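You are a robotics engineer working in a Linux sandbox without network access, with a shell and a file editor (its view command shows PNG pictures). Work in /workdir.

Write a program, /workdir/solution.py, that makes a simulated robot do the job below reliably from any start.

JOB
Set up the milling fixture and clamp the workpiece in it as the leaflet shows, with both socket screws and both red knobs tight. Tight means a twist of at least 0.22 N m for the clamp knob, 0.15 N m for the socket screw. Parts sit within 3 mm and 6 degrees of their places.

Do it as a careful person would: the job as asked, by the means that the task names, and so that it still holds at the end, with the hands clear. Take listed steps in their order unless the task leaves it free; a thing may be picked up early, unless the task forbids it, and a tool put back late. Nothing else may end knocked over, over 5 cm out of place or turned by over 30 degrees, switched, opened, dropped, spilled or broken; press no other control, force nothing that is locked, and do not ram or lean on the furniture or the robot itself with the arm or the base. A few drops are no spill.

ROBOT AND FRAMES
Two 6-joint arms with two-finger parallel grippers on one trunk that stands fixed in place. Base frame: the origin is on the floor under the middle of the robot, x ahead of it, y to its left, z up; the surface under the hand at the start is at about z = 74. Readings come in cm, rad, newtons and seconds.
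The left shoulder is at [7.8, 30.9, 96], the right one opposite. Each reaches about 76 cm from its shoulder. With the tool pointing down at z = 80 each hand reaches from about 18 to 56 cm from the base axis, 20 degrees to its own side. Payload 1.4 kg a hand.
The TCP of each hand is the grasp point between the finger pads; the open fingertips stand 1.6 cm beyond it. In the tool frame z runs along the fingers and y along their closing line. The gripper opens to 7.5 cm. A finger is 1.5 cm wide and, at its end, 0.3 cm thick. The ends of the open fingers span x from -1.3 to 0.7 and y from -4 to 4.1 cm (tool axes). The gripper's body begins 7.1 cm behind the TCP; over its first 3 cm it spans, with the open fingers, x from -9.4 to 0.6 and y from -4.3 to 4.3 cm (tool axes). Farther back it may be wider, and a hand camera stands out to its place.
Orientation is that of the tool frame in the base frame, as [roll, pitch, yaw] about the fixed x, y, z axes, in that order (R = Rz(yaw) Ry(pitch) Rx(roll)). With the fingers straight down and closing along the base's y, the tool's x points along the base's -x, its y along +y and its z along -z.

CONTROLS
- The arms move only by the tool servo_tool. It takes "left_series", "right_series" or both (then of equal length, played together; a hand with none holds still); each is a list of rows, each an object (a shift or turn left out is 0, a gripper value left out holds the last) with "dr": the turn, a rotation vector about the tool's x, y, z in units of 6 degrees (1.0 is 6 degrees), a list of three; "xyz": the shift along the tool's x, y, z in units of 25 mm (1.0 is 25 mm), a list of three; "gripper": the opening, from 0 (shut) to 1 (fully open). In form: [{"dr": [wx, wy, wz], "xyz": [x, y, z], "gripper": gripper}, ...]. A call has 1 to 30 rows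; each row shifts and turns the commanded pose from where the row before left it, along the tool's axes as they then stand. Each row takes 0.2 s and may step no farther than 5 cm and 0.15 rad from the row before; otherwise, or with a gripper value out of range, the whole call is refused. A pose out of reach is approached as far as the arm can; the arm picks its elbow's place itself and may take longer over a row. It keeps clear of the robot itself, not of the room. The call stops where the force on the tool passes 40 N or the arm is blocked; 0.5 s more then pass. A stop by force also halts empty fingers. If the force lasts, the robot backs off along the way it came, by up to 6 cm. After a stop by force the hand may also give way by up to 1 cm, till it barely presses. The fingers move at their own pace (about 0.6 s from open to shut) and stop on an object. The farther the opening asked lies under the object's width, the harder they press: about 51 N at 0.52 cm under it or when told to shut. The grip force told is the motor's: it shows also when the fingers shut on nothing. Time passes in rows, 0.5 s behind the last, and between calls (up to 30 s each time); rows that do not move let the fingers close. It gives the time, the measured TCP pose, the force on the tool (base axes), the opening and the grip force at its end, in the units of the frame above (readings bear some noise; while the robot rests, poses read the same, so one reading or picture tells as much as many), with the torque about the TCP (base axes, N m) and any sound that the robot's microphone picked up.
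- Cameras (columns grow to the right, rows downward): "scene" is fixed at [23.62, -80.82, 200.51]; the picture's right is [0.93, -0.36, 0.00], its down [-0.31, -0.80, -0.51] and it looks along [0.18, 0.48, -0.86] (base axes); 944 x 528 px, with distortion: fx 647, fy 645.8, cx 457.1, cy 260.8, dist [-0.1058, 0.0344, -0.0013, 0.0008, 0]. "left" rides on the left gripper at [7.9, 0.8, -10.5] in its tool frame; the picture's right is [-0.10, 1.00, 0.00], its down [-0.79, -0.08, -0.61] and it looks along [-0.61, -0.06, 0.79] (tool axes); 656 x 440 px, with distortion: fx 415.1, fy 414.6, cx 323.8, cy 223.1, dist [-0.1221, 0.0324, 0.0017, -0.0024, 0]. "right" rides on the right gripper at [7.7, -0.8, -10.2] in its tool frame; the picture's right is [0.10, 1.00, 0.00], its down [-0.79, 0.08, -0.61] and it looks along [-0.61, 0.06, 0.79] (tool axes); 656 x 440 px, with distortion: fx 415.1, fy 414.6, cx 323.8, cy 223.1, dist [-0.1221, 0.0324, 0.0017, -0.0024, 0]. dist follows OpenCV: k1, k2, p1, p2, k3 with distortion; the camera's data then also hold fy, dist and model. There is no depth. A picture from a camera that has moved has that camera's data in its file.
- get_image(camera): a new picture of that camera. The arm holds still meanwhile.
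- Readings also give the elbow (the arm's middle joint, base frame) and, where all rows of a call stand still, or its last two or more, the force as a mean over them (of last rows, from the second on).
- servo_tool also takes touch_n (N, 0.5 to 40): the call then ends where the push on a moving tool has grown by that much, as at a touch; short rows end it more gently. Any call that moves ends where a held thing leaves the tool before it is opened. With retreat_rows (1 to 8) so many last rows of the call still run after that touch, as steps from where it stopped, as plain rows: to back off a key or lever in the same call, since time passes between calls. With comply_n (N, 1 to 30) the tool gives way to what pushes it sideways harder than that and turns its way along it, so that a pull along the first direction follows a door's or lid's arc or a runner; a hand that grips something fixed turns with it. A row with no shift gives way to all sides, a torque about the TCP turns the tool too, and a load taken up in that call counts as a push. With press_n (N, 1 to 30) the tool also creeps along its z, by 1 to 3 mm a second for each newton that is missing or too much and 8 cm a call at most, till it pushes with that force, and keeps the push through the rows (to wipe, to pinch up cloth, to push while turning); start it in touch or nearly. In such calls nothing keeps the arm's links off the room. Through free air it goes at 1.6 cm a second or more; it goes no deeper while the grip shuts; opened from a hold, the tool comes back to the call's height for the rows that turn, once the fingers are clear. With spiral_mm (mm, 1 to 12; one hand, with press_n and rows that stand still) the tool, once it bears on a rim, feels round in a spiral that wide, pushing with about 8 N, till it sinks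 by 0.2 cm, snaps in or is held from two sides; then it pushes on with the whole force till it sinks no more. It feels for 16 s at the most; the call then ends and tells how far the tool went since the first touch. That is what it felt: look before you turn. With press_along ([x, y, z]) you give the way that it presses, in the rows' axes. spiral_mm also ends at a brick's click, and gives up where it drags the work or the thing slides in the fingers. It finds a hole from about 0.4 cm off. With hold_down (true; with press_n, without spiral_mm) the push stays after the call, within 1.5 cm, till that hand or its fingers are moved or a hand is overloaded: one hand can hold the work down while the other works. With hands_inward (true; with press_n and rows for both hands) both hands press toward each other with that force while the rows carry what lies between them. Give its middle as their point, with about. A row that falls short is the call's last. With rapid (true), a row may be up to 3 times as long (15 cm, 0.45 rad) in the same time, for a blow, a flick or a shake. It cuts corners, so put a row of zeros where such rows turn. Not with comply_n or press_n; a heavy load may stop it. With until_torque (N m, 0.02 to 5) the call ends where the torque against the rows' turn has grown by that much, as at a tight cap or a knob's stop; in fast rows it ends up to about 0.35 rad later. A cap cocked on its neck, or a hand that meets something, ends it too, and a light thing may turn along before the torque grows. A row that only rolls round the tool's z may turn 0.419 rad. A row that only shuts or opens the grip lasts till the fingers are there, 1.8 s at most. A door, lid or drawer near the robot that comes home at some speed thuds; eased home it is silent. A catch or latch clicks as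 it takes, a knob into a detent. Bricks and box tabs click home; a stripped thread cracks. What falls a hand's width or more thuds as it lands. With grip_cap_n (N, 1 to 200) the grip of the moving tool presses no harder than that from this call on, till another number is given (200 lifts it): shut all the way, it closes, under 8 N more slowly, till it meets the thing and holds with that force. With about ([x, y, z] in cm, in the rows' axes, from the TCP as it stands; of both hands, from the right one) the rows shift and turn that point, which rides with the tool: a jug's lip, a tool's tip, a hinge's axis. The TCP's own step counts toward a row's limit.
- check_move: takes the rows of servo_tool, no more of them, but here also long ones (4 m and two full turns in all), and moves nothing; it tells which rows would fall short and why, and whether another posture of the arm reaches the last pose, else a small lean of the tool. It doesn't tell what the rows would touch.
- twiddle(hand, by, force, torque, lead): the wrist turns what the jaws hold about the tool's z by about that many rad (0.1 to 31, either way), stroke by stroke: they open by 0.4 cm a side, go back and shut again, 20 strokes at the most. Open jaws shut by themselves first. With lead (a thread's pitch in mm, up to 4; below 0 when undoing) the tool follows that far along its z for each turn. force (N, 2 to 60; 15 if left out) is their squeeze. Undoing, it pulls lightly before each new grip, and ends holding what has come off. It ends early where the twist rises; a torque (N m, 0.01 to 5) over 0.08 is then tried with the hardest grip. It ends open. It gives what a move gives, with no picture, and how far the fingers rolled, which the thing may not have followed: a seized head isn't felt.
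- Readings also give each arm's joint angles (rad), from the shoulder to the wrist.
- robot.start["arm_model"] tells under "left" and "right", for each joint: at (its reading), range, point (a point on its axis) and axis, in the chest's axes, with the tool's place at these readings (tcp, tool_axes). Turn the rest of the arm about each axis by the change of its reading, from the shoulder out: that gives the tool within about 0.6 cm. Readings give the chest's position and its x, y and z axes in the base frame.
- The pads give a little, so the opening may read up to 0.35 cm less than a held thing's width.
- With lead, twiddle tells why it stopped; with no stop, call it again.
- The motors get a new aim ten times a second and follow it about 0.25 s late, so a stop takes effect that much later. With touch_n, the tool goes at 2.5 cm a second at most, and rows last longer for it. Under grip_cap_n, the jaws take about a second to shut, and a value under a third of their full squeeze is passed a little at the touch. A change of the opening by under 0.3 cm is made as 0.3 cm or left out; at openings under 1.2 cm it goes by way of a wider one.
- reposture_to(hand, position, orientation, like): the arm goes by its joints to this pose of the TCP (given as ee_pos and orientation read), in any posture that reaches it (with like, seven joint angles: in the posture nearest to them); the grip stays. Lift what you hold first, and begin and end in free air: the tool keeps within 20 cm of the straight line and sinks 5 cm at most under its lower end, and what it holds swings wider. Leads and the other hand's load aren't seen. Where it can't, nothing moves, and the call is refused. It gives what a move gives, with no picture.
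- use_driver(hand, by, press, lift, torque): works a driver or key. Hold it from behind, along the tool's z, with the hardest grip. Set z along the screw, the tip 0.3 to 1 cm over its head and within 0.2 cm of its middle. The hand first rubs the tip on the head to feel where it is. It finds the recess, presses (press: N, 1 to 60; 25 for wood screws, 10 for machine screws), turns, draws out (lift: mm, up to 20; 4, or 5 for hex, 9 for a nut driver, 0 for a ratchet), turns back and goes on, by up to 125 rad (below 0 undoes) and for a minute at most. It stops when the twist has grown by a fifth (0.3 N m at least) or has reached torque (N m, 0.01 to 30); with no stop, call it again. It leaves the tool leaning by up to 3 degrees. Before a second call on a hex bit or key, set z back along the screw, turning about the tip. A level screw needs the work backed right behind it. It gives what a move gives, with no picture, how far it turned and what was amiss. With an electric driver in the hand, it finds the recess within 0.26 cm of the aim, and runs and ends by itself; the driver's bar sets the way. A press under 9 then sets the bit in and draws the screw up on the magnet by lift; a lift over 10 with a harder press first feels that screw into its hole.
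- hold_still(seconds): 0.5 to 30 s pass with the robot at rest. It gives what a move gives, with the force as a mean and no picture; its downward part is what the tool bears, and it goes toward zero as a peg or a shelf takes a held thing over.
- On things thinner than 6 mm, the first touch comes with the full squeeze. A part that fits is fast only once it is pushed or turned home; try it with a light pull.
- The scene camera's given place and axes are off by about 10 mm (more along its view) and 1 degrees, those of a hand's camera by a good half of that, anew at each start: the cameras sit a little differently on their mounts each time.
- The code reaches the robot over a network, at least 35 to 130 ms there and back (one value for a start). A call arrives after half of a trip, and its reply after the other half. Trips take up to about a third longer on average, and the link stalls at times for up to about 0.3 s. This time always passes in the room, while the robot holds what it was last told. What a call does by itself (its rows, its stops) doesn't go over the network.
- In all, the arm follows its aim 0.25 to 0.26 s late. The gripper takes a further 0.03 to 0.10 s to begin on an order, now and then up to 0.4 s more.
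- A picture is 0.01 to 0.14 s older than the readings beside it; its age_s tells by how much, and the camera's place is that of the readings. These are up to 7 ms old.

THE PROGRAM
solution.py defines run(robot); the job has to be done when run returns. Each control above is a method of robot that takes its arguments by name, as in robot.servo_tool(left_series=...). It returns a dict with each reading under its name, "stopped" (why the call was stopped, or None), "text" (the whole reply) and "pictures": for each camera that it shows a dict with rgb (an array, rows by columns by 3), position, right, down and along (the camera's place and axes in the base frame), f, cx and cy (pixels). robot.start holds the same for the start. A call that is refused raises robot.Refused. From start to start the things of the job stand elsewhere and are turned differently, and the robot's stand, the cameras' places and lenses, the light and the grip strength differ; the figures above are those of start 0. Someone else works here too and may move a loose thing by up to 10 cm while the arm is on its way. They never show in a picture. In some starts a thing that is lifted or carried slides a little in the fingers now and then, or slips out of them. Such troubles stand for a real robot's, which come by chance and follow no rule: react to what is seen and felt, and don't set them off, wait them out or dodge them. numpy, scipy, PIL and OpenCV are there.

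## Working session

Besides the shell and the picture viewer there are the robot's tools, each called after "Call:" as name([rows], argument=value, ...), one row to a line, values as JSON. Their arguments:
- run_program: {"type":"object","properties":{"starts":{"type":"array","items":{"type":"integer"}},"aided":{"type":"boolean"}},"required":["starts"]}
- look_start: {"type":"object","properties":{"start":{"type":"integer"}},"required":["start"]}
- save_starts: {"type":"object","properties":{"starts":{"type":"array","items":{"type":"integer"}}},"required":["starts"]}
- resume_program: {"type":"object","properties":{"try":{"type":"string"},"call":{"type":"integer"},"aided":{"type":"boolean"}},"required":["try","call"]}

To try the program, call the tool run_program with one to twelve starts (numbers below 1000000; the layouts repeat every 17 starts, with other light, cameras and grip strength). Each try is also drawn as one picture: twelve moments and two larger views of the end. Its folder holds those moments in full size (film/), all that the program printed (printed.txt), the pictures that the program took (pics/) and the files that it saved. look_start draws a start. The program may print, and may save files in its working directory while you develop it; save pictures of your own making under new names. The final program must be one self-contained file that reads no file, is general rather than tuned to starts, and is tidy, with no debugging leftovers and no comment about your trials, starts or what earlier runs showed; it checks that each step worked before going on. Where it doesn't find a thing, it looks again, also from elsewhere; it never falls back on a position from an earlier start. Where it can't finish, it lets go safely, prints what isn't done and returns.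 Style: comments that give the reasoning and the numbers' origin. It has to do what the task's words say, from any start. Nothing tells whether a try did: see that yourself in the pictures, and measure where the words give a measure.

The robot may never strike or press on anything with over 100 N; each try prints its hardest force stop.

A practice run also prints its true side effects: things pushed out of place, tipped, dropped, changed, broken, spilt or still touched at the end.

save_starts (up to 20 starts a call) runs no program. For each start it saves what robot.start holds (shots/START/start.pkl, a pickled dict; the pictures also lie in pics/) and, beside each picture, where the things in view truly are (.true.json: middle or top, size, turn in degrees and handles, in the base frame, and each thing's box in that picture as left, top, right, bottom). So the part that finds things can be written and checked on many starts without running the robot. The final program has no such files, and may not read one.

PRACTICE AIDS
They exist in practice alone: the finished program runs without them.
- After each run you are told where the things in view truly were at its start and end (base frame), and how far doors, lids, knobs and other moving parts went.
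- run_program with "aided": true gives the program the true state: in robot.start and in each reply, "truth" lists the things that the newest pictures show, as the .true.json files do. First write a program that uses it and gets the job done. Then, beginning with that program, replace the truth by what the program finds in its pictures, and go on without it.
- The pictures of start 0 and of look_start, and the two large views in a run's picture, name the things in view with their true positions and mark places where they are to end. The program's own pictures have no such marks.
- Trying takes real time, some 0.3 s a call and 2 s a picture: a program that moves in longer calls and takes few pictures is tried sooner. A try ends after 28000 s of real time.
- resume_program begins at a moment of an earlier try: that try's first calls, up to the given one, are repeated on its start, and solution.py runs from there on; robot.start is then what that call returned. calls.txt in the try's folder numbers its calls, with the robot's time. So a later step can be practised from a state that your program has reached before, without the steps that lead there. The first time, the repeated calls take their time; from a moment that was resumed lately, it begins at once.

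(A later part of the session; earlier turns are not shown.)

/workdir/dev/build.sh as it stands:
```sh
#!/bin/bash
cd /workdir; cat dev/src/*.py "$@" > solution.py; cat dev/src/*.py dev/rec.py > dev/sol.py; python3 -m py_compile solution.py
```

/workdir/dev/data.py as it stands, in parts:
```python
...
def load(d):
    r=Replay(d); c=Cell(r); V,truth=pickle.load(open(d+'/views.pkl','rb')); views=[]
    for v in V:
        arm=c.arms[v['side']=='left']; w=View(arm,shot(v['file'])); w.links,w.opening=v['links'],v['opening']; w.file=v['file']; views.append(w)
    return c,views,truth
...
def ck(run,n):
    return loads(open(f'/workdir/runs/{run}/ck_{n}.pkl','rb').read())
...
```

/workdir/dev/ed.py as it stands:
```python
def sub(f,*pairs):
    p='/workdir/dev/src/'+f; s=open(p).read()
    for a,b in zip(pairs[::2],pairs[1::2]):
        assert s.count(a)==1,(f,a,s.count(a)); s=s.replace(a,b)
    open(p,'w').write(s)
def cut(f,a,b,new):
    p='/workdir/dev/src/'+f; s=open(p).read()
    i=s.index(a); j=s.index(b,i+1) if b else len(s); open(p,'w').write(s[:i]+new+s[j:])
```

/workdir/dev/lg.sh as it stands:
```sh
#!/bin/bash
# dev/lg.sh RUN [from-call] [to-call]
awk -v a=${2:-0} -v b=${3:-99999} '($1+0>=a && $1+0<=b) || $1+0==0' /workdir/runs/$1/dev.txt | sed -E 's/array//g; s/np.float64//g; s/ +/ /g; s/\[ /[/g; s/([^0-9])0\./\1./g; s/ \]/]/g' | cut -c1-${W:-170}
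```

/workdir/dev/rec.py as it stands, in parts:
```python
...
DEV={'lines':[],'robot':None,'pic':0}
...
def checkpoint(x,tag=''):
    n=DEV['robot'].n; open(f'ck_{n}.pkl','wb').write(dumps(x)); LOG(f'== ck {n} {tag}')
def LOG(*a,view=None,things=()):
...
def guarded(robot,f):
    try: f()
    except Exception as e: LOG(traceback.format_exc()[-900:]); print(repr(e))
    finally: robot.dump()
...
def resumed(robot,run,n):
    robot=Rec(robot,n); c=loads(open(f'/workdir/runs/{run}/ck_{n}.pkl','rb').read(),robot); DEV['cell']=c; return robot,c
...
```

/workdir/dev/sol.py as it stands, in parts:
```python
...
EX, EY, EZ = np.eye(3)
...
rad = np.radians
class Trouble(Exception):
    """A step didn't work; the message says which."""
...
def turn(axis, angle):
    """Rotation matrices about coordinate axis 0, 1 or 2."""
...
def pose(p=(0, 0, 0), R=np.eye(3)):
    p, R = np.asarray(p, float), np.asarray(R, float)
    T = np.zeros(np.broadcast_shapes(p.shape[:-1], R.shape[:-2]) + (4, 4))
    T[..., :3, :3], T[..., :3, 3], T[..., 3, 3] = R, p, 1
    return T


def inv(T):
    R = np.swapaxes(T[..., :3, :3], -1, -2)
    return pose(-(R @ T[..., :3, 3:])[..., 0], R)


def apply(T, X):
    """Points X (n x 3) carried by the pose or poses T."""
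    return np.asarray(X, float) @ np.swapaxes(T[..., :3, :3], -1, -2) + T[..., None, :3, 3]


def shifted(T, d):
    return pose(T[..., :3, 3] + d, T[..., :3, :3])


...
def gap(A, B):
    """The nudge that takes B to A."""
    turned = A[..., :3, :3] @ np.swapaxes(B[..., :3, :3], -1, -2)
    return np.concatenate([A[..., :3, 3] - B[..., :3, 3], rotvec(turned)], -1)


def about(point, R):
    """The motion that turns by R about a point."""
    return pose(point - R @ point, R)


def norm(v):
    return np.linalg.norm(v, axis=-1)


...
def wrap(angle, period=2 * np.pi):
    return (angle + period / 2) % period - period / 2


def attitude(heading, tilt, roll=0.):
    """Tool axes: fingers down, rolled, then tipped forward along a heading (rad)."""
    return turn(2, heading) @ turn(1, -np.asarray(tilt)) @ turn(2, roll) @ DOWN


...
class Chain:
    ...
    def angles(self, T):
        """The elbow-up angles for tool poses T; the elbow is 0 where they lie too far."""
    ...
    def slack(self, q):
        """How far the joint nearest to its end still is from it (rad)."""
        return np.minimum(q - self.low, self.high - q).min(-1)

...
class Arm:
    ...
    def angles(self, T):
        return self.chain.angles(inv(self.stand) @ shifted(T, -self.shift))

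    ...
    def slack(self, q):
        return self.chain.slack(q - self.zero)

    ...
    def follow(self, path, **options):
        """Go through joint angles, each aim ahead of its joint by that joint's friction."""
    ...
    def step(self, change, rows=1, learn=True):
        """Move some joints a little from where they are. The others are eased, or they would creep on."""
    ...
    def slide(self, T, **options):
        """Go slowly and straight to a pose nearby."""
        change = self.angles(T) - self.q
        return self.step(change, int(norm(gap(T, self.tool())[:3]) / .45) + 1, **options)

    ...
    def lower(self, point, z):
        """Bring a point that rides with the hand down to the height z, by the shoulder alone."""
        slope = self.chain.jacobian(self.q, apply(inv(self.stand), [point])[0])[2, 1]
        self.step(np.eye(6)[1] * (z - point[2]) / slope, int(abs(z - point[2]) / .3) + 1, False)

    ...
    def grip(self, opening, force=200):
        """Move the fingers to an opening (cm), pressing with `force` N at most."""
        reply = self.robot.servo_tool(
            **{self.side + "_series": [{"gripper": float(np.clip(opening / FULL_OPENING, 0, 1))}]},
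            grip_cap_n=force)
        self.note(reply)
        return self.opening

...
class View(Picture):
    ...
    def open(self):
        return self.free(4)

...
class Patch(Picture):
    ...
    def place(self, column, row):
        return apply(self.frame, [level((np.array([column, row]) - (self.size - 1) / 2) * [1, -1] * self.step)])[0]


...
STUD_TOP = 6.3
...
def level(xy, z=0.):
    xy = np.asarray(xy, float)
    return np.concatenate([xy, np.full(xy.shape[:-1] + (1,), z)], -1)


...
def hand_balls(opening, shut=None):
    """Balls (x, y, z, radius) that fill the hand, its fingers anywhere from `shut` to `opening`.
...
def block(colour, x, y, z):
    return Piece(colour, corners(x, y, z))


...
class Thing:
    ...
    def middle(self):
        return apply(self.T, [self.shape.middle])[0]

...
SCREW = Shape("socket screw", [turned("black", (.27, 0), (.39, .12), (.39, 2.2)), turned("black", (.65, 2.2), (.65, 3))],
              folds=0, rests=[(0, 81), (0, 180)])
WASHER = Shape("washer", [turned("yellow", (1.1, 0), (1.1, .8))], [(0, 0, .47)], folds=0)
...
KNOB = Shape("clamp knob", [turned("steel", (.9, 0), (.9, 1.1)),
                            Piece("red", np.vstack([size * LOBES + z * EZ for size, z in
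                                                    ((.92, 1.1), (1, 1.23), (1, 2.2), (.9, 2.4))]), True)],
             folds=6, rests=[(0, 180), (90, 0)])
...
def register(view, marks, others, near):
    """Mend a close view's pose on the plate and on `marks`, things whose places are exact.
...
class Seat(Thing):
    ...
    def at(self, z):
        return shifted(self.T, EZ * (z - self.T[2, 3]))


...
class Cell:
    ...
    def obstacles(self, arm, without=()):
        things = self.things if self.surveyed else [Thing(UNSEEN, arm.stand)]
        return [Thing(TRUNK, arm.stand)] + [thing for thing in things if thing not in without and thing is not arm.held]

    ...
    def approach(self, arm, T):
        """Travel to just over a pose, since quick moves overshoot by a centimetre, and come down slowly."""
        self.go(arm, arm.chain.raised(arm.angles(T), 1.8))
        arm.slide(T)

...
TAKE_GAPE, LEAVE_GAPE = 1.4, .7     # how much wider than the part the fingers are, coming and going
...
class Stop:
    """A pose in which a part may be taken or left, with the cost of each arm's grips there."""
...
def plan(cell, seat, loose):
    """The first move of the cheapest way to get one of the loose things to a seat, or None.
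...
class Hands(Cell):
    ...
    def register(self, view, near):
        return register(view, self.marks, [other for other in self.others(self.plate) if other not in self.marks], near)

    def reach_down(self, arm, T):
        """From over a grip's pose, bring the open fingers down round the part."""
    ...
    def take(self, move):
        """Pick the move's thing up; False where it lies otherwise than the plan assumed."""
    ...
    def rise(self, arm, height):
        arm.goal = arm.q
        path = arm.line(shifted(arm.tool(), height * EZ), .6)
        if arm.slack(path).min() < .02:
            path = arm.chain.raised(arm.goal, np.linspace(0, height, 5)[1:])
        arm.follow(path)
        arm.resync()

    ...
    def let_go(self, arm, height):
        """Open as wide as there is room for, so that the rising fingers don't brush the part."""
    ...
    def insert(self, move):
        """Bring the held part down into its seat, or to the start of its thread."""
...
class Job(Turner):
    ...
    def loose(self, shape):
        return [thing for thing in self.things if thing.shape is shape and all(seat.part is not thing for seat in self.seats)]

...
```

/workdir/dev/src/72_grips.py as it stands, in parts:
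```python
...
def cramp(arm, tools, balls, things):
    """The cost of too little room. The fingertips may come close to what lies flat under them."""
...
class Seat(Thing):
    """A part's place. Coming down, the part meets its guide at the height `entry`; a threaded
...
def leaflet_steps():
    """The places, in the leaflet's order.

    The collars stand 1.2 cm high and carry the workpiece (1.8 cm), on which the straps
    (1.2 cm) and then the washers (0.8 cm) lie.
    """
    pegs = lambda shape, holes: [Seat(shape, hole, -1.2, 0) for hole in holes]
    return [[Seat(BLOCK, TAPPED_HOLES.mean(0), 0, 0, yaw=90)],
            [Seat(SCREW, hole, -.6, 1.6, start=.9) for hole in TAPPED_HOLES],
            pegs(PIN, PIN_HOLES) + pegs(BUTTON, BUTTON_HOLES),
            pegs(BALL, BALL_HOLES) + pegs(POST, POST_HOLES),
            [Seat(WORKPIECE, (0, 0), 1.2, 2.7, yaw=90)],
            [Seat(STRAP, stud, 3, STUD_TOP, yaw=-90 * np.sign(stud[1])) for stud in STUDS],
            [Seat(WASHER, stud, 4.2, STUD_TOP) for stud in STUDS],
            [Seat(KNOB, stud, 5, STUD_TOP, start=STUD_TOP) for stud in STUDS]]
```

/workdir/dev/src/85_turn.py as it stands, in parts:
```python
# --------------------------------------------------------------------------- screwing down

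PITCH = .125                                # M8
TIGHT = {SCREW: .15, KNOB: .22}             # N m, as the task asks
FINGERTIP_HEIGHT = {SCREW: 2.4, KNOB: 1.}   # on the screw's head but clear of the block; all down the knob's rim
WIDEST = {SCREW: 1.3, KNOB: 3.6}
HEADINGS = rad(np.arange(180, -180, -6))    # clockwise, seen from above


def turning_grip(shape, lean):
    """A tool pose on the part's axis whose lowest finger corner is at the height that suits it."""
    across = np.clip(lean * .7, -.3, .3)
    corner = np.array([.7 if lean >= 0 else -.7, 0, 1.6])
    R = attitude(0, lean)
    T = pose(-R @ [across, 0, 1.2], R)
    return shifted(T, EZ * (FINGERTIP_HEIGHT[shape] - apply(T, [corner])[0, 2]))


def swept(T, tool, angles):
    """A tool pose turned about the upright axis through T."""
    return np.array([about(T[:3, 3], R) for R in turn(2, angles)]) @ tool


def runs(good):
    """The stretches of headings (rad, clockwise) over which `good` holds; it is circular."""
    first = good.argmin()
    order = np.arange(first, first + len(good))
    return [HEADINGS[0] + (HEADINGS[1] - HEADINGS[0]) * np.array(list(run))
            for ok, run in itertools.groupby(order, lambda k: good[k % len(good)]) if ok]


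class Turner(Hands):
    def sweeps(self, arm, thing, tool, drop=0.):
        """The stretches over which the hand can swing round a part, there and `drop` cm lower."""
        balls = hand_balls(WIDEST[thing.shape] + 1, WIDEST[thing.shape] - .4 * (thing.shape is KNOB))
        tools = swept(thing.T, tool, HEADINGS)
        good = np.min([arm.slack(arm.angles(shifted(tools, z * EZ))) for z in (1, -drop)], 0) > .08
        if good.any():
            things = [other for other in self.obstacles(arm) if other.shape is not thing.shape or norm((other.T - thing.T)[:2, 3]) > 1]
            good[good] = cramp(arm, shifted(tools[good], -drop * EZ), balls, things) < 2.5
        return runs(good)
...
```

```bash
cd /workdir && W=150 dev/lg.sh 023_start4 | head -75; cat dev/sheet.py
```

```text
 216 379 run right [150. -78.] lean 6.00
 222 391 over ERR[-. .04 .02] y-90 t0 #1
 229 412 stroke [-.11 .13 .19] o 1.20 1.20 by 132 dz -.09 T -.02 .04 [3. 1.1 -.8]
 231 414 pull [.02 -9.5 -.]
 236 419 up ERR[-. .04 .12] y42 t0 #2
 249 454 stroke [-.17 .14 .17] o 1.18 1.16 by 133 dz -.08 T .00 .07 [2.6 .9 .7]
 251 457 pull [.02 -8.9 .01]
 256 462 up ERR[. . .1] y-177 t0 #3
 267 493 stroke [-.03 .17 .03] o 1.04 1.04 by 133 dz -.05 T -.01 .03 [2.9 2.4 -1.1]
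 269 496 pull [.02 -7.7 -.]
 274 501 up ERR[. . .] y-47 t0 #4
 283 532 stroke [.08 .03 .14] o 1.16 1.16 by 132 dz -.06 T -.04 .06 [3.7 1.2 .6]
 288 537 up ERR[. . .1] y83 t0 #5
 295 562 stroke [-.12 .26 .48] o 1.19 1.18 by 133 dz -.03 T .03 .05 [3.2 .9 -.8]
 300 567 up ERR[. . .1] y-151 t0 #6
 308 594 stroke [-.07 .15 .43] o 1.20 1.20 by 133 dz -.01 T .02 .05 [3.4 1.4 1.]
 313 599 up ERR[. . .1] y-19 t0 #7
 324 627 STOPPED stopped in row 2 (right hand): the held thing left the tool; the commanded pose is now the measured one
 324 627 stroke [-.09 .07 .31] o 1.18 .00 by -127 dz .01 T -.01 -.02 [-.7 -.4 .2]
 330 632 up ERR[. . .] y-91 t0 #8
 340 660 stroke [-.11 .05 -.11] o 1.20 1.04 by 134 dz -.05 T .01 .28 [3.4 2. .]
 345 664 up ERR[. . .] y-103 t0 #9
 356 695 stroke [-.06 .18 .23] o 1.18 1.15 by 134 dz -.03 T .13 .23 [3.2 .6 1.]
 361 700 up ERR[. . .] y-104 t0 #10
 371 729 stroke [.04 .08 .33] o 1.18 1.15 by 134 dz -.00 T .07 .17 [4.9 2.3 1.8]
 376 734 up ERR[. . .] y-105 t0 #11
 387 766 stroke [-.01 .01 .04] o 1.15 1.04 by 134 dz .00 T .11 .22 [6.3 2.6 .]
 392 771 up ERR[. . .] y-106 t0 #12
 404 805 stroke [-.02 . .32] o 1.16 1.15 by 134 dz .01 T .05 .21 [3.9 1.5 .5]
 409 810 up ERR[. . .] y-107 t0 #13
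 421 843 stroke [.04 .04 .32] o 1.16 1.15 by 134 dz .04 T .01 .20 [5.6 .3 1.6]
 426 848 up ERR[. . .] y-108 t0 #14
 437 878 stroke [. -.03 .35] o 1.16 1.15 by 134 dz .05 T .05 .23 [4.4 .8 2.]
 442 883 up ERR[. . .] y-109 t0 #15
 450 909 stroke [-.04 .09 .33] o 1.16 1.15 by 134 dz .03 T .03 .20 [3.6 1.1 1.4]
 455 914 up ERR[. . .] y-110 t0 #16
 465 944 stroke [-.09 .08 .34] o 1.16 1.15 by 134 dz .03 T -.01 .23 [5.2 2.5 .3]
 470 948 up ERR[. . .] y-111 t0 #17
 484 982 stroke [-.05 .18 .26] o 1.15 1.04 by 132 dz .04 T -.02 .17 [3.9 -1.3 .4]
 489 987 up ERR[. . .] y-111 t0 #18
 501 1020 stroke [-.01 .05 .34] o 1.15 1.15 by 133 dz .01 T .01 .22 [6.2 1.9 -.4]
 506 1024 up ERR[. . .] y-112 t0 #19
 514 1046 STOPPED stopped in row 25 (right hand): the held thing left the tool; the commanded pose is now the measured one
 514 1046 stroke [.04 .08 .22] o 1.15 .00 by -96 dz -.05 T -.02 -.02 [-1.7 -1.3 .2]
 520 1052 up ERR[. . .] y-112 t0 #20
 530 1077 stroke [-.06 .09 -.2] o 1.15 1.15 by 134 dz -.00 T .00 .24 [2.5 -.6 .4]
 535 1082 up ERR[. . .] y-112 t0 #21
 545 1111 stroke [.02 .13 .29] o 1.15 1.15 by 134 dz .03 T -.03 .24 [4.7 3.4 -2.3]
 550 1116 up ERR[. . .] y-113 t0 #22
 562 1146 STOPPED stopped in row 9 (right hand): the held thing left the tool; the commanded pose is now the measured one
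 562 1146 stroke [-.07 .05 -.1] o 1.08 .00 by -157 dz .23 T .07 -.03 [-1.5 -.3 .7]
 568 1152 up ERR[. . .] y-114 t0 #23
 579 1181 stroke [-.03 .01 .01] o 1.09 1.11 by 133 dz .05 T .11 -.04 [3.1 1.4 -.4]
 584 1186 up ERR[. . .] y-115 t0 #24
 592 1213 stroke [.03 .03 .07] o 1.08 1.09 by 132 dz .08 T .12 -.07 [2.8 1.6 -.9]
 597 1218 up ERR[. . .] y-116 t0 #25
 608 1249 stroke [-.09 -.03 -.06] o 1.06 1.11 by 132 dz -.02 T .10 -.05 [3.9 1.4 -.5]
 613 1254 up ERR[. . .] y-117 t0 #26
 622 1279 STOPPED stopped in row 6 (right hand): the held thing left the tool; the commanded pose is now the measured one
 622 1279 stroke [-.07 -.04 -.05] o 1.06 .00 by -147 dz -.07 T .09 -.03 [1.1 -.3 -.8]
 628 1285 up ERR[. . .] y-117 t0 #27
import sys,cv2,numpy as np,glob
ims=[]
for a in sys.argv[1:]:
    d,ks=a.split(':'); d=glob.glob(f'/workdir/runs/{d}')[0] if '_' in d else a
    for k in ks.split(','):
        im=cv2.imread(f'{d}/o_{k}.jpg'); cv2.putText(im,d.split('/')[-1],(60,20),0,.6,(0,255,255),1); ims.append(im)
n=3 if len(ims)<10 else 4
while len(ims)%n: ims.append(ims[0]*0)
im=np.vstack([np.hstack(ims[i:i+n]) for i in range(0,len(ims),n)])
if n==4: im=cv2.resize(im,None,fx=.77,fy=.77,interpolation=cv2.INTER_AREA)
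cv2.imwrite('/workdir/v/a.png',im)
```

```bash
cd /workdir && python3 - <<'E'
import pickle,numpy as np
st,log=pickle.load(open('runs/023_start4/log.pkl','rb'))
n=216
for name,k,y in log:
    if isinstance(y,str): continue
    n+=1
    if 'until_torque' in k and n<470 or n in (333,334,335,336,337,338):
        print(n,name,len(k.get('right_series',[])),y['t'],y['right_wrist_torque'],y['right_ft_force'],y['right_opening'],y['right_grasp_force'],y['right_joint angles'][-1], y.get('sound'))
n=216
for name,k,y in log:
    if isinstance(y,str): continue
    n+=1
    if n==340: print(y['text'][:1500]); print(y.keys()); 
    if 'truth' in y and n in(345,): print([t for t in y['truth'] if 'screw' in t['name'] or 'setting' in t['name']] if isinstance(y['truth'],list) else y['truth'])
n=216
for name,k,y in log:
    if isinstance(y,str): continue
    n+=1
    if name=='get_image' and 'truth' in y:
        print(n,[(t['yaw'],t['centre']) for t in y['truth'] if 'setting' in t['name']],end=' ') if n<400 else 0
E
```

```text
228 servo_tool 30 406.8 [-0.02, -0.01, 0.03] [1.1, 2.0, 1.2] 1.2 52.0 0.298 None
229 servo_tool 22 411.8 [0.03, -0.07, 0.03] [3.0, 1.1, -0.8] 1.2 52.1 1.944 None
248 servo_tool 30 447.3 [-0.02, -0.07, 0.05] [-3.1, -1.1, 0.9] 1.18 52.1 0.129 None
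249 servo_tool 25 454.4 [0.01, -0.04, 0.06] [2.6, 0.9, 0.7] 1.16 51.8 1.92 None
266 servo_tool 30 487.3 [-0.01, 0.03, 0.02] [-4.6, -1.7, 0.8] 1.04 52.4 0.213 None
267 servo_tool 22 492.7 [-0.05, -0.12, 0.03] [2.9, 2.4, -1.1] 1.04 51.6 1.941 None
282 servo_tool 30 524.0 [-0.06, -0.01, 0.04] [-2.6, 0.5, 4.5] 1.16 51.9 0.131 None
283 servo_tool 25 531.9 [-0.1, 0.02, 0.06] [3.7, 1.2, 0.6] 1.16 52.0 1.95 None
294 servo_tool 30 557.3 [-0.06, -0.07, 0.08] [2.4, 1.5, 1.4] 1.19 51.7 0.201 None
295 servo_tool 23 562.4 [-0.02, -0.14, 0.05] [3.2, 0.9, -0.8] 1.18 52.7 1.943 None
307 servo_tool 30 588.9 [-0.16, 0.1, 0.03] [3.1, 3.1, 0.9] 1.2 51.8 0.115 None
308 servo_tool 24 594.2 [-0.12, -0.02, 0.05] [3.4, 1.4, 1.0] 1.2 51.5 1.941 None
323 servo_tool 30 625.6 [-0.07, 0.06, 0.09] [4.4, 3.4, 1.1] 1.18 52.5 0.108 None
324 servo_tool 23 626.9 [0.05, 0.0, -0.02] [-0.7, -0.4, 0.2] 0.0 39.0 0.222 None
333 servo_tool 5 641.4 [0.05, -0.01, -0.03] [1.6, 2.3, -1.7] 2.7 0.1 -1.941 None
334 servo_tool 3 642.5 [-0.03, -0.02, -0.06] [0.3, 0.6, -0.3] 2.7 0.2 -1.941 None
335 servo_tool 5 644.0 [-0.07, 0.01, -0.04] [-0.4, 0.7, 0.8] 2.7 0.0 -1.941 None
336 servo_tool 3 645.3 [-0.03, 0.04, -0.01] [1.0, 1.0, 1.0] 2.7 0.0 -1.941 None
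337 servo_tool 3 646.4 [-0.02, 0.02, -0.01] [1.5, 0.8, 0.8] 2.7 0.1 -1.941 None
338 servo_tool 1 647.4 [-0.03, 0.03, 0.01] [1.8, 2.3, 1.4] 1.2 51.6 -1.943 None
339 servo_tool 30 653.9 [0.05, -0.02, 0.38] [-3.4, -2.0, 1.0] 1.16 52.2 0.089 None
340 servo_tool 25 659.5 [0.01, -0.03, 0.32] [3.4, 2.0, 0.0] 1.04 52.5 1.927 None
355 servo_tool 30 689.7 [0.06, 0.03, 0.3] [4.2, 2.6, 10.3] 1.18 51.4 0.098 None
356 servo_tool 25 695.2 [0.01, 0.0, 0.23] [3.2, 0.6, 1.0] 1.15 51.8 1.923 None
370 servo_tool 30 723.9 [0.01, 0.11, 0.3] [5.5, 2.2, 1.4] 1.18 52.2 0.103 None
371 servo_tool 24 729.2 [-0.02, 0.01, 0.19] [4.9, 2.3, 1.8] 1.15 51.5 1.925 None
386 servo_tool 30 760.7 [0.01, 0.06, 0.43] [1.9, 1.1, 9.3] 1.13 52.4 0.082 None
387 servo_tool 25 766.2 [-0.08, 0.03, 0.25] [6.3, 2.6, 0.0] 1.04 51.6 1.932 None
403 servo_tool 30 798.9 [-0.02, 0.04, 0.25] [2.4, 1.9, 9.4] 1.18 52.3 0.106 None
404 servo_tool 26 804.6 [-0.01, -0.05, 0.22] [3.9, 1.5, 0.5] 1.15 51.4 1.923 None
420 servo_tool 30 837.2 [-0.03, 0.03, 0.24] [2.3, 1.0, 12.1] 1.16 52.0 0.106 None
421 servo_tool 26 842.9 [0.0, 0.0, 0.22] [5.6, 0.3, 1.6] 1.15 51.2 1.925 None
436 servo_tool 30 873.2 [0.06, 0.04, 0.35] [2.6, 1.7, -0.1] 1.18 52.0 0.194 None
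437 servo_tool 23 878.3 [-0.02, 0.1, 0.24] [4.4, 0.8, 2.0] 1.15 52.3 1.932 None
449 servo_tool 30 904.1 [0.07, 0.1, 0.33] [2.0, 1.0, 1.0] 1.18 51.9 0.187 None
450 servo_tool 23 909.3 [0.01, -0.03, 0.21] [3.6, 1.1, 1.4] 1.15 52.1 1.915 None
464 servo_tool 30 938.2 [0.08, 0.01, 0.21] [1.3, 0.8, 6.4] 1.16 51.9 0.133 None
465 servo_tool 24 943.5 [-0.04, 0.04, 0.24] [5.2, 2.5, 0.3] 1.15 51.9 1.939 None
t: 659.5
left_ee_pos: [17.17, 55.33, 100.88]
left_orientation: [3.093, 0.073, -1.997]
left_ft_force: [0.5, 0.2, -0.5]
left_wrist_torque: [-0.01, -0.02, 0.0]
left_opening: 7.5
left_grasp_force: 0.1
left_joint angles: [-1.129, 0.124, 0.0, 1.571, 1.375, 1.62, 0.016]
left_elbow: [8.2, 34.68, 122.21]
right_ee_pos: [48.29, -2.72, 79.8]
right_orientation: [3.115, 0.101, 1.74]
right_ft_force: [3.4, 2.0, 0.0]
right_wrist_torque: [0.01, -0.03, 0.32]
right_opening: 1.04
right_grasp_force: 52.5
right_joint angles: [0.525, 1.014, 0.0, 1.028, 1.108, 1.674, 1.927]
right_elbow: [27.1, -17.79, 109.98]
right joints allow a turn about the tool's z of: [0.0, -1.047]
chest position: [-0.03, -0.01, 96.02]
chest axes: [[1.0, 0.0, 0.0], [0.0, 1.0, 0.0], [0.0, 0.0, 1.0]]
dict_keys(['stopped', 'text', 't', 'left_ee_pos', 'left_orientation', 'left_ft_force', 'left_wrist_torque', 'left_opening', 'left_grasp_force', 'left_joint angles', 'left_elbow', 'right_ee_pos', 'right_orientation', 'right_ft_force', 'right_wrist_torque', 'right_opening', 'right_grasp_force', 'right_joint angles', 'right_elbow', "right joints allow a turn about the tool's z of", 'chest position', 'chest axes', 'truth', 'pictures'])
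[{'name': 'setting block', 'centre': [46.8, -4.5, 76.8], 'size': [6.0, 2.4, 1.6], 'yaw': 28.0, 'tilt': 0, 'foot_top_z': [76.0, 77.6]}, {'name': 'socket screw', 'centre': [48.3, -3.6, 76.9], 'size': [1.3, 1.3, 3.0], 'yaw': -103.0, 'tilt': 0, 'foot_top_z': [75.4, 78.4]}, {'name': 'socket screw', 'centre': [32.9, -28.4, 74.5], 'size': [1.3, 1.3, 3.0], 'yaw': -140.0, 'tilt': 81, 'foot_top_z': [73.5, 75.5]}]
222 [(91.0, [48.3, -5.5, 76.8])] 236 [(91.0, [48.3, -5.5, 76.8])] 256 [(91.0, [48.3, -5.5, 76.8])] 274 [(91.0, [48.3, -5.5, 76.8])] 288 [(91.0, [48.3, -5.5, 76.8])] 300 [(87.0, [48.1, -5.4, 76.8])] 313 [(29.0, [46.8, -4.4, 76.8])] 330 [(28.0, [46.8, -4.5, 76.8])] 345 [(28.0, [46.8, -4.5, 76.8])] 361 [(28.0, [46.8, -4.5, 76.8])] 376 [(28.0, [46.8, -4.5, 76.8])] 392 [(28.0, [46.8, -4.5, 76.8])] 
```

```bash
cd /workdir && python3 dev/sheet.py 023_start4:1,4,7,8,9,12 && ls v | head -30
```

```text
a.png
m0.png
m1.png
m2.png
```

View /workdir/v/a.png

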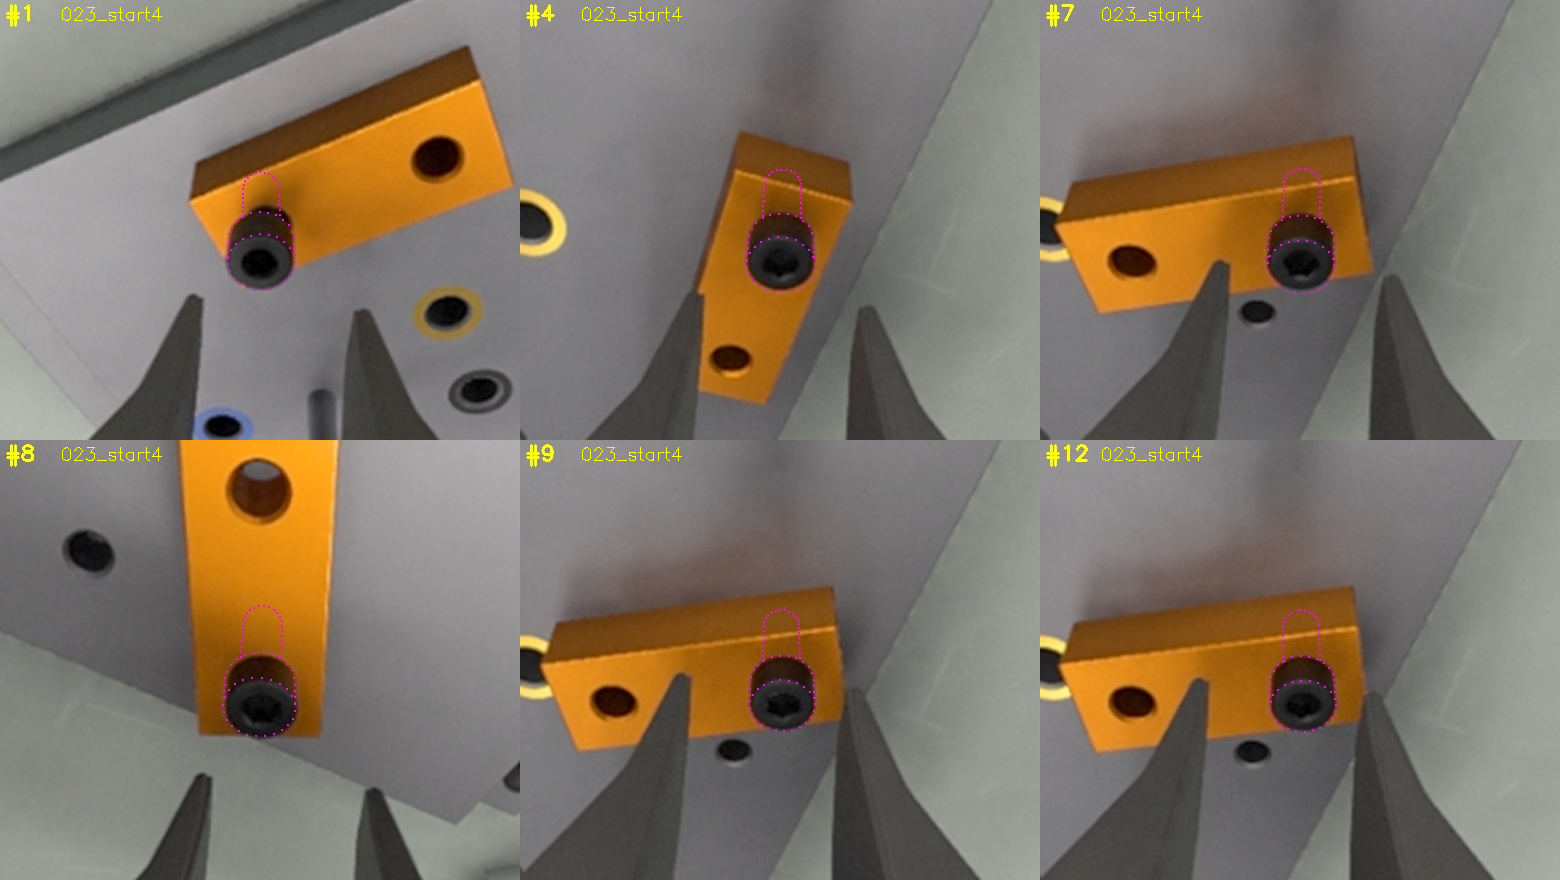

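```bash
cd /workdir
cat dev/data.py | head -40; cat > dev/t6.py <<'E'
import sys; sys.path.insert(0,'dev')
from data import *
import sol; from sol import *
c=ck('022_start13',445)
seat=c.seats[-3]
goal=Stop(c,seat.shape,seat.at(seat.start),seat=seat)
print('goal',np.isfinite(goal.costs).sum(),goal.costs.min())
for t in c.loose(WASHER):
    s=Stop(c,WASHER,t.T,t); print(t.middle,np.isfinite(s.costs).sum(),s.costs.min())
for t in c.things:
    if norm(t.middle[:2]-seat.T[:2,3])<7: print(t.shape.name,t.T[:3,3].round(2),t.T[2,:3].round(2))
for z in (4.2,4.4,4.6,4.8,5):
    seat.start=z; goal=Stop(c,seat.shape,seat.at(seat.start),seat=seat); print(z,np.isfinite(goal.costs).sum(),goal.costs.min())
E
python3 dev/t6.py
```

```text
from replay import *
import json
from sol import *
import sol
np.set_printoptions(precision=2, suppress=True, linewidth=200)
def shot(f):
    j=json.load(open(f[:-4]+'.json')); j['rgb']=cv2.imread(f)[:,:,::-1].copy(); return j
def load(d):
    r=Replay(d); c=Cell(r); V,truth=pickle.load(open(d+'/views.pkl','rb')); views=[]
    for v in V:
        arm=c.arms[v['side']=='left']; w=View(arm,shot(v['file'])); w.links,w.opening=v['links'],v['opening']; w.file=v['file']; views.append(w)
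    return c,views,truth
def grid(ims,n):
    ims=list(ims)
    while len(ims)%n: ims.append(ims[0]*0)
    return np.vstack([np.hstack(ims[i:i+n]) for i in range(0,len(ims),n)])
def save(f,im): cv2.imwrite(f,np.clip(im,0,255).astype(np.uint8)[:,:,::-1])
def calibrated(d):
    """cell with a calibration like the program's (cached), views"""
    c,views,truth=load(d); f=d+'/cal.pkl'
    if os.path.exists(f):
        c.calibration.sights,c.calibration.tips,c.calibration.values=pickle.load(open(f,'rb')); c.calibration.misses(c.calibration.values)
    else:
        for arm in c.arms:
            own=[v for v in views if v.arm is arm]
            if len(own)<8: continue
            c.calibration.tips[arm.side]=fingertip_pixels(own[:13])
            for v in own[:26]:
                if len(c.calibration.sights[arm.side])<13: c.learn_from(v)
            c.calibration.solve()
        pickle.dump((c.calibration.sights,c.calibration.tips,c.calibration.values),open(f,'wb'))
    return c,views
def crop(v,p,half,n=240):
    """upright virtual close-up of point p, +-half cm"""
    C=v.camera; z=unit(p-C[:3,3]); x=np.cross(z,EZ); x=unit(x) if norm(x)>.05 else EY; y=np.cross(z,x)
    g=np.linspace(-half,half,n); X=p+g[None,:,None]*x+g[:,None,None]*y
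    U=v.project(X.reshape(-1,3)).reshape(n,n,2).astype(np.float32)
    return cv2.remap(v.rgb,U,None,cv2.INTER_CUBIC)
SH={'rest button':BUTTON,'heel post':POST,'shoulder pin':PIN,'tooling ball':BALL,'socket screw':SCREW,'thick washer':WASHER,'clamp knob':KNOB,'setting block':BLOCK,'aluminum workpiece':WORKPIECE,'strap clamp':STRAP,'plug block':PLUG_BLOCK,'key block':KEY_BLOCK,'yellow hex key':KEY}
def true_things(s):
goal 0 inf
[ -7.36 -17.25  -1.6 ] 71 0.620030125669212
stud [ 0.  -7.8  0. ] [0. 0. 1.]
heel post [  0.  -10.8  -1.2] [ 0. -0.  1.]
shoulder pin [-1.5 -3.8 -1.2] [-0.  0.  1.]
strap clamp [-0.   -7.64  3.22] [-0.  0.  1.]
rest button [ 1.5 -3.8 -1.2] [ 0. -0.  1.]
4.2 0 inf
4.4 90 0.7182009487260448
4.6 228 0.4868066254116699
4.8 411 0.460866551509788
5 595 0.45671302374938905
```

```bash
cd /workdir && python3 - <<'E'
import sys; sys.path.insert(0,'dev')
from ed import *
open('dev/src/85_turn.py','w').write('''# --------------------------------------------------------------------------- screwing down

PITCH = .125                                # M8
TIGHT = {SCREW: .15, KNOB: .22}             # N m, as the task asks
RUNNING = .06                               # N m that the wrist's own friction shows while it rolls
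WIDEST = {SCREW: 1.3, KNOB: 3.6}
HEADINGS = rad(np.arange(180, -180, -6))    # clockwise, seen from above


def turning_grip(place, lean):
    """A tool pose on the upright axis through a place, with the lowest finger corner at its height."""
    R = attitude(0, lean)
    T = pose(place - R @ [np.clip(lean * .7, -.3, .3), 0, 1.2], R)
    return shifted(T, EZ * (place[2] - apply(T, [[.7 if lean >= 0 else -.7, 0, 1.6]])[0, 2]))


def swept(place, tool, angles):
    """A tool pose turned about the upright axis through a place."""
    return np.array([about(place, R) for R in turn(2, angles)]) @ tool


def longest_run(good):
    """The first and last heading of the longest stretch over which `good` holds; it is circular."""
    first = good.argmin()
    runs = [list(run) for ok, run in itertools.groupby(range(first, first + len(good)), lambda k: good[k % len(good)]) if ok]
    return HEADINGS[0] + (HEADINGS[1] - HEADINGS[0]) * np.array(max(runs, key=len, default=[0]))[[0, -1]]


class Turner(Hands):
    """Turns screws and knobs in strokes. The hand may lean: it swings round their axis as a whole."""

    def sweep(self, arm, seat, tool, drop=0.):
        """The headings between which the hand can swing round a seat's part, there and `drop` cm lower."""
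        balls = hand_balls(WIDEST[seat.shape] + TAKE_GAPE, WIDEST[seat.shape] - .4 * (seat.shape is KNOB))
        tools = swept(seat.T[:3, 3], tool, HEADINGS)
        good = np.min([arm.slack(arm.angles(shifted(tools, z * EZ))) for z in (1.5, -drop)], 0) > .08
        if good.any():
            good[good] = cramp(arm, shifted(tools[good], -drop * EZ), balls, self.obstacles(arm, [seat.part])) < 2.5
        return longest_run(good)

    def best_sweep(self, seat, z, drop):
        """The arm, its first pose and the angle of the longest stroke, with the fingertips at the height z."""
        options = []
        for arm, lean in itertools.product(self.arms, rad(np.arange(-24, 43, 6))):
            tool = turning_grip(level(seat.T[:2, 3], z), lean)
            first, last = self.sweep(arm, seat, tool, drop)
            options.append(((first - last) * (1 - .4 * abs(lean - .1)) * (1 + .1 * (arm is self.working)),
                            arm, swept(seat.T[:3, 3], tool, [first])[0], first - last))
        _, arm, tool, angle = max(options, key=lambda option: option[0])
        if angle < .3:
            raise Trouble(f"there is no room to turn the {seat.shape.name}")
        return arm, tool, angle

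    def stroke(self, arm, seat, angle, press=0., limit=np.inf, piece=1.):
        """Swing the hand clockwise round a seat, its aim `press` cm too low, till the twist passes `limit`.

        Gives the angle turned and the twists (N m) that were felt along the way.
        """
        place, tool, arm.goal = seat.T[:3, 3], shifted(arm.tool(), -press * EZ), arm.q
        ends, twists = np.linspace(0, angle, int(angle / piece) + 2), []
        options = {"until_torque": limit} if np.isfinite(limit) else {}
        for a, b in zip(ends, ends[1:]):
            stopped = arm.follow(arm.angles(swept(place, tool, -np.linspace(a, b, int((b - a) / .115) + 2)[a > 0:])), **options)
            twists.append(arm.torque[2] + np.cross(arm.tool()[:3, 3] - place, arm.force)[2] / 100 - RUNNING)
            LOG(f'      tw {twists[-1]:.2f} t6 {-arm.torque@arm.tool()[:3,2]:.2f} o {arm.opening:.2f} dz {arm.tool()[2,3]-tool[2,3]-press:.2f}', arm.force) if DEV.get('v') else 0
            if stopped or twists[-1] > limit:
                break
        return wrap(-gap(arm.tool(), tool)[5] - b) + b, twists

    def caught(self, arm):
        """Try with a light pull whether the thread has taken the part in the hand."""
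        before = arm.tool()
        arm.slide(shifted(before, .7 * EZ), learn=False)
        rise = arm.tool()[2, 3] - before[2, 3]
        LOG('  pull', rise, arm.force)
        arm.slide(shifted(before, -.1 * EZ), learn=False)
        return rise < .25

    def swing_back(self, arm, seat, tool, turned):
        """Open the fingers and bring them back over a stroke's first pose."""
        arm.step(np.zeros(6))
        arm.grip(WIDEST[seat.shape] + TAKE_GAPE)
        self.rise(arm, .9)
        arm.follow(arm.angles(swept(seat.T[:3, 3], shifted(tool, .9 * EZ), np.linspace(-turned, 0, int(turned / .125) + 2))))
''')
sub('72_grips.py','Seat(WASHER, stud, 4.2, STUD_TOP)','Seat(WASHER, stud, 4.2, STUD_TOP, start=4.5)')
E
cat > dev/e11.py <<'E'
def run(robot):
    robot,c=resumed(robot,'022_start13',445)
    def job():
        DEV['v']=1
        seat=c.seats[-2]; move=plan(c,seat,c.loose(KNOB)); arm=move.arm; thing=move.thing
        assert c.take(move)
        seat.part=thing
        first,last=c.sweep(arm,seat,seat.at(seat.start)@inv(arm.grasp))
        LOG('run',np.degrees([first,last]))
        move.end=swept(seat.T[:3,3],seat.at(seat.start),[first])[0]
        c.insert(move); checkpoint(c,'on')
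        def look(tag):
            view=arm.look(); c.register(view,thing.middle); LOG(tag,view=view,things=[thing])
        look('on'); left=first-last
        for a in (.2,.3,.5,.8,1):
            t,tw=c.stroke(arm,seat,a,.4); left-=t; look(f'turned {t:.2f}')
            if c.caught(arm): break
        else: return
        arm.width=3.6; c.let_go(arm,2); look('let go'); checkpoint(c,'started')
        arm,tool,angle=c.best_sweep(seat,7.2,1.2); LOG('sweep',arm.side,np.degrees(angle),np.degrees(np.arccos(-tool[2,2])))
        c.approach(arm,shifted(tool,1.5*EZ)); look('over'); z=0; hits=0; DEV['v']=0
        for k in range(30):
            c.reach_down(arm,shifted(tool,-z*EZ)); arm.grip(0); o=arm.opening
            t,tw=c.stroke(arm,seat,angle,.05,.3+.2*hits)
            LOG('stroke',t,o,np.array(tw)); z=min(z+t/2/np.pi*PITCH,1.2)
            if t<angle-.3: hits+=1
            c.swing_back(arm,seat,shifted(tool,-z*EZ),t)
            if k%3==0 or hits: look('back')
            if z>.9: checkpoint(c,'near')
            if hits>3: break
    guarded(robot,job)
E
dev/build.sh dev/rec.py dev/e11.py
```

```text
(no output)
```

Call:
resume_program(try="022_start13", call=445, aided=true)

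```text
start 13: the program ran to its end; ended at 855 s after 29 calls; force stops 0; side effects: fixture knob is still touched; picture: runs/024_start13/film.png
truly, at the start (base frame, cm): rest button middle [43.4, 16.3, 75.2], turned 148.0 degrees; rest button middle [25.1, 14.8, 75.2], turned 128.0 degrees; shoulder pin middle [35.9, 40.1, 75.9], turned -1.0 degrees; shoulder pin middle [33.3, 12.4, 75.9], turned 75.0 degrees; heel post middle [51.5, 2.0, 76.1], turned -6.0 degrees; heel post middle [27.8, -7.0, 76.1], turned 19.0 degrees; tooling ball middle [27.2, 25.4, 76.1], turned -2.0 degrees; aluminum workpiece middle [47.4, 28.1, 74.9], turned -148.0 degrees; strap clamp middle [35.0, -53.5, 74.6], turned -72.0 degrees; thick washer middle [38.4, -26.9, 74.4], turned 156.0 degrees; strap clamp middle [26.9, 3.9, 74.6], turned 60.0 degrees; thick washer middle [34.4, -22.1, 74.4], turned -20.0 degrees; setting block middle [55.5, -20.4, 74.8], turned -101.0 degrees; clamp knob middle [41.4, -43.9, 75.2], turned -177.0 degrees; clamp knob middle [34.5, -43.8, 75.2], turned 28.0 degrees; socket screw middle [28.4, -20.7, 74.5], turned 170.0 degrees
truly, at the end (base frame, cm): rest button middle [40.2, -1.2, 76.0], turned -152.0 degrees; rest button middle [43.2, -8.8, 76.0], turned 52.0 degrees; shoulder pin middle [43.2, -1.2, 76.7], turned 45.0 degrees; heel post middle [41.7, -15.8, 76.9], turned 84.0 degrees; heel post middle [41.7, 5.8, 76.9], turned 34.0 degrees; tooling ball middle [27.2, 25.4, 76.1], turned -2.0 degrees; aluminum workpiece middle [41.7, -5.0, 78.1], turned 90.0 degrees; strap clamp middle [41.7, -12.9, 79.6], turned -91.0 degrees; thick washer middle [41.6, 2.8, 80.6], turned -97.0 degrees; strap clamp middle [41.7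, 3.0, 79.6], turned 90.0 degrees; thick washer middle [34.4, -22.1, 74.4], turned -20.0 degrees; setting block middle [55.5, -20.4, 74.8], turned -101.0 degrees; clamp knob middle [41.7, 2.8, 82.9], turned -43.0 degrees; clamp knob middle [34.5, -43.8, 75.2], turned 28.0 degrees; socket screw middle [28.4, -20.7, 74.5], turned 170.0 degrees; socket screw middle [61.9, -22.8, 74.5], turned -27.0 degrees
TypeError('slice indices must be integers or None or have an __index__ method')
```

```bash
cd /workdir && W=150 dev/lg.sh 024_start13 | grep -v '== ck' | head -90
```

```text
 450 817 take clamp knob right cost 1.3 r0 lean 23 q [.72 .72 .4] off [-.17 .09 .44] ERR[-.06 -.16 .44] y-177 t0 #1
 455 825 grip miss [.04 -.01 .09] opening 3.51
 456 827 run [138. -54.]
 460 837 hand .74 [-.04 .03 -.34] reg 77 .41 [.12 -.09 .28] at [.13 -.26 1.44] ERR[.16 -.05 .44] y-42 t0 #2
 471 850 poise 11 [.02 .] [-. .4 -.2] 1.71
 472 853 probe [.13 -.07 -.14] [-2.9 -2.5 4.8]
 474 855 on ERR[-. . .6] y-43 t0 #3
 474 855 Traceback (most recent call last):
 File "solution.py", line 2166, in guarded
 try: f()
 ~^^
 File "solution.py", line 2198, in job
 t,tw=c.stroke(arm,seat,a,.4); left-=t; look(f'turned {t:.2f}')
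 ~~~~~~~~^^^^^^^^^^^^^^^
 File "solution.py", line 2008, in stroke
 stopped = arm.follow(arm.angles(swept(place, tool, -np.linspace(a, b, int((b - a) / .115) + 2)[a > 0:])), **options)
 ~~~~~~~~~~~~~~~~~~~~~~~~~~~~~~~~~~~~~~~~~~^^^^^^^^
TypeError: slice indices must be integers or None or have an __index__ method
```

```bash
cd /workdir && python3 dev/sheet.py 024_start13:1,2,3 && python3 - <<'E'
import pickle,numpy as np
st,log=pickle.load(open('runs/024_start13/log.pkl','rb'))
for name,k,y in log:
    if name=='get_image': print([t for t in y['truth'] if 'knob' in t['name']])
E
```

```text
[{'name': 'clamp knob', 'centre': [41.4, -43.9, 75.2], 'size': [3.6, 3.6, 2.4], 'yaw': -177.0, 'tilt': 0, 'foot_top_z': [74.0, 76.4]}, {'name': 'clamp knob', 'centre': [34.5, -43.8, 75.2], 'size': [3.6, 3.6, 2.4], 'yaw': 28.0, 'tilt': 0, 'foot_top_z': [74.0, 76.4]}]
[{'name': 'clamp knob', 'centre': [41.7, 2.6, 84.5], 'size': [3.6, 3.6, 2.4], 'yaw': -42.0, 'tilt': 0, 'foot_top_z': [83.3, 85.7]}, {'name': 'clamp knob', 'centre': [34.5, -43.8, 75.2], 'size': [3.6, 3.6, 2.4], 'yaw': 28.0, 'tilt': 0, 'foot_top_z': [74.0, 76.4]}]
[{'name': 'clamp knob', 'centre': [41.7, 2.8, 82.9], 'size': [3.6, 3.6, 2.4], 'yaw': -43.0, 'tilt': 0, 'foot_top_z': [81.7, 84.1]}, {'name': 'clamp knob', 'centre': [34.5, -43.8, 75.2], 'size': [3.6, 3.6, 2.4], 'yaw': 28.0, 'tilt': 0, 'foot_top_z': [74.0, 76.4]}]
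```

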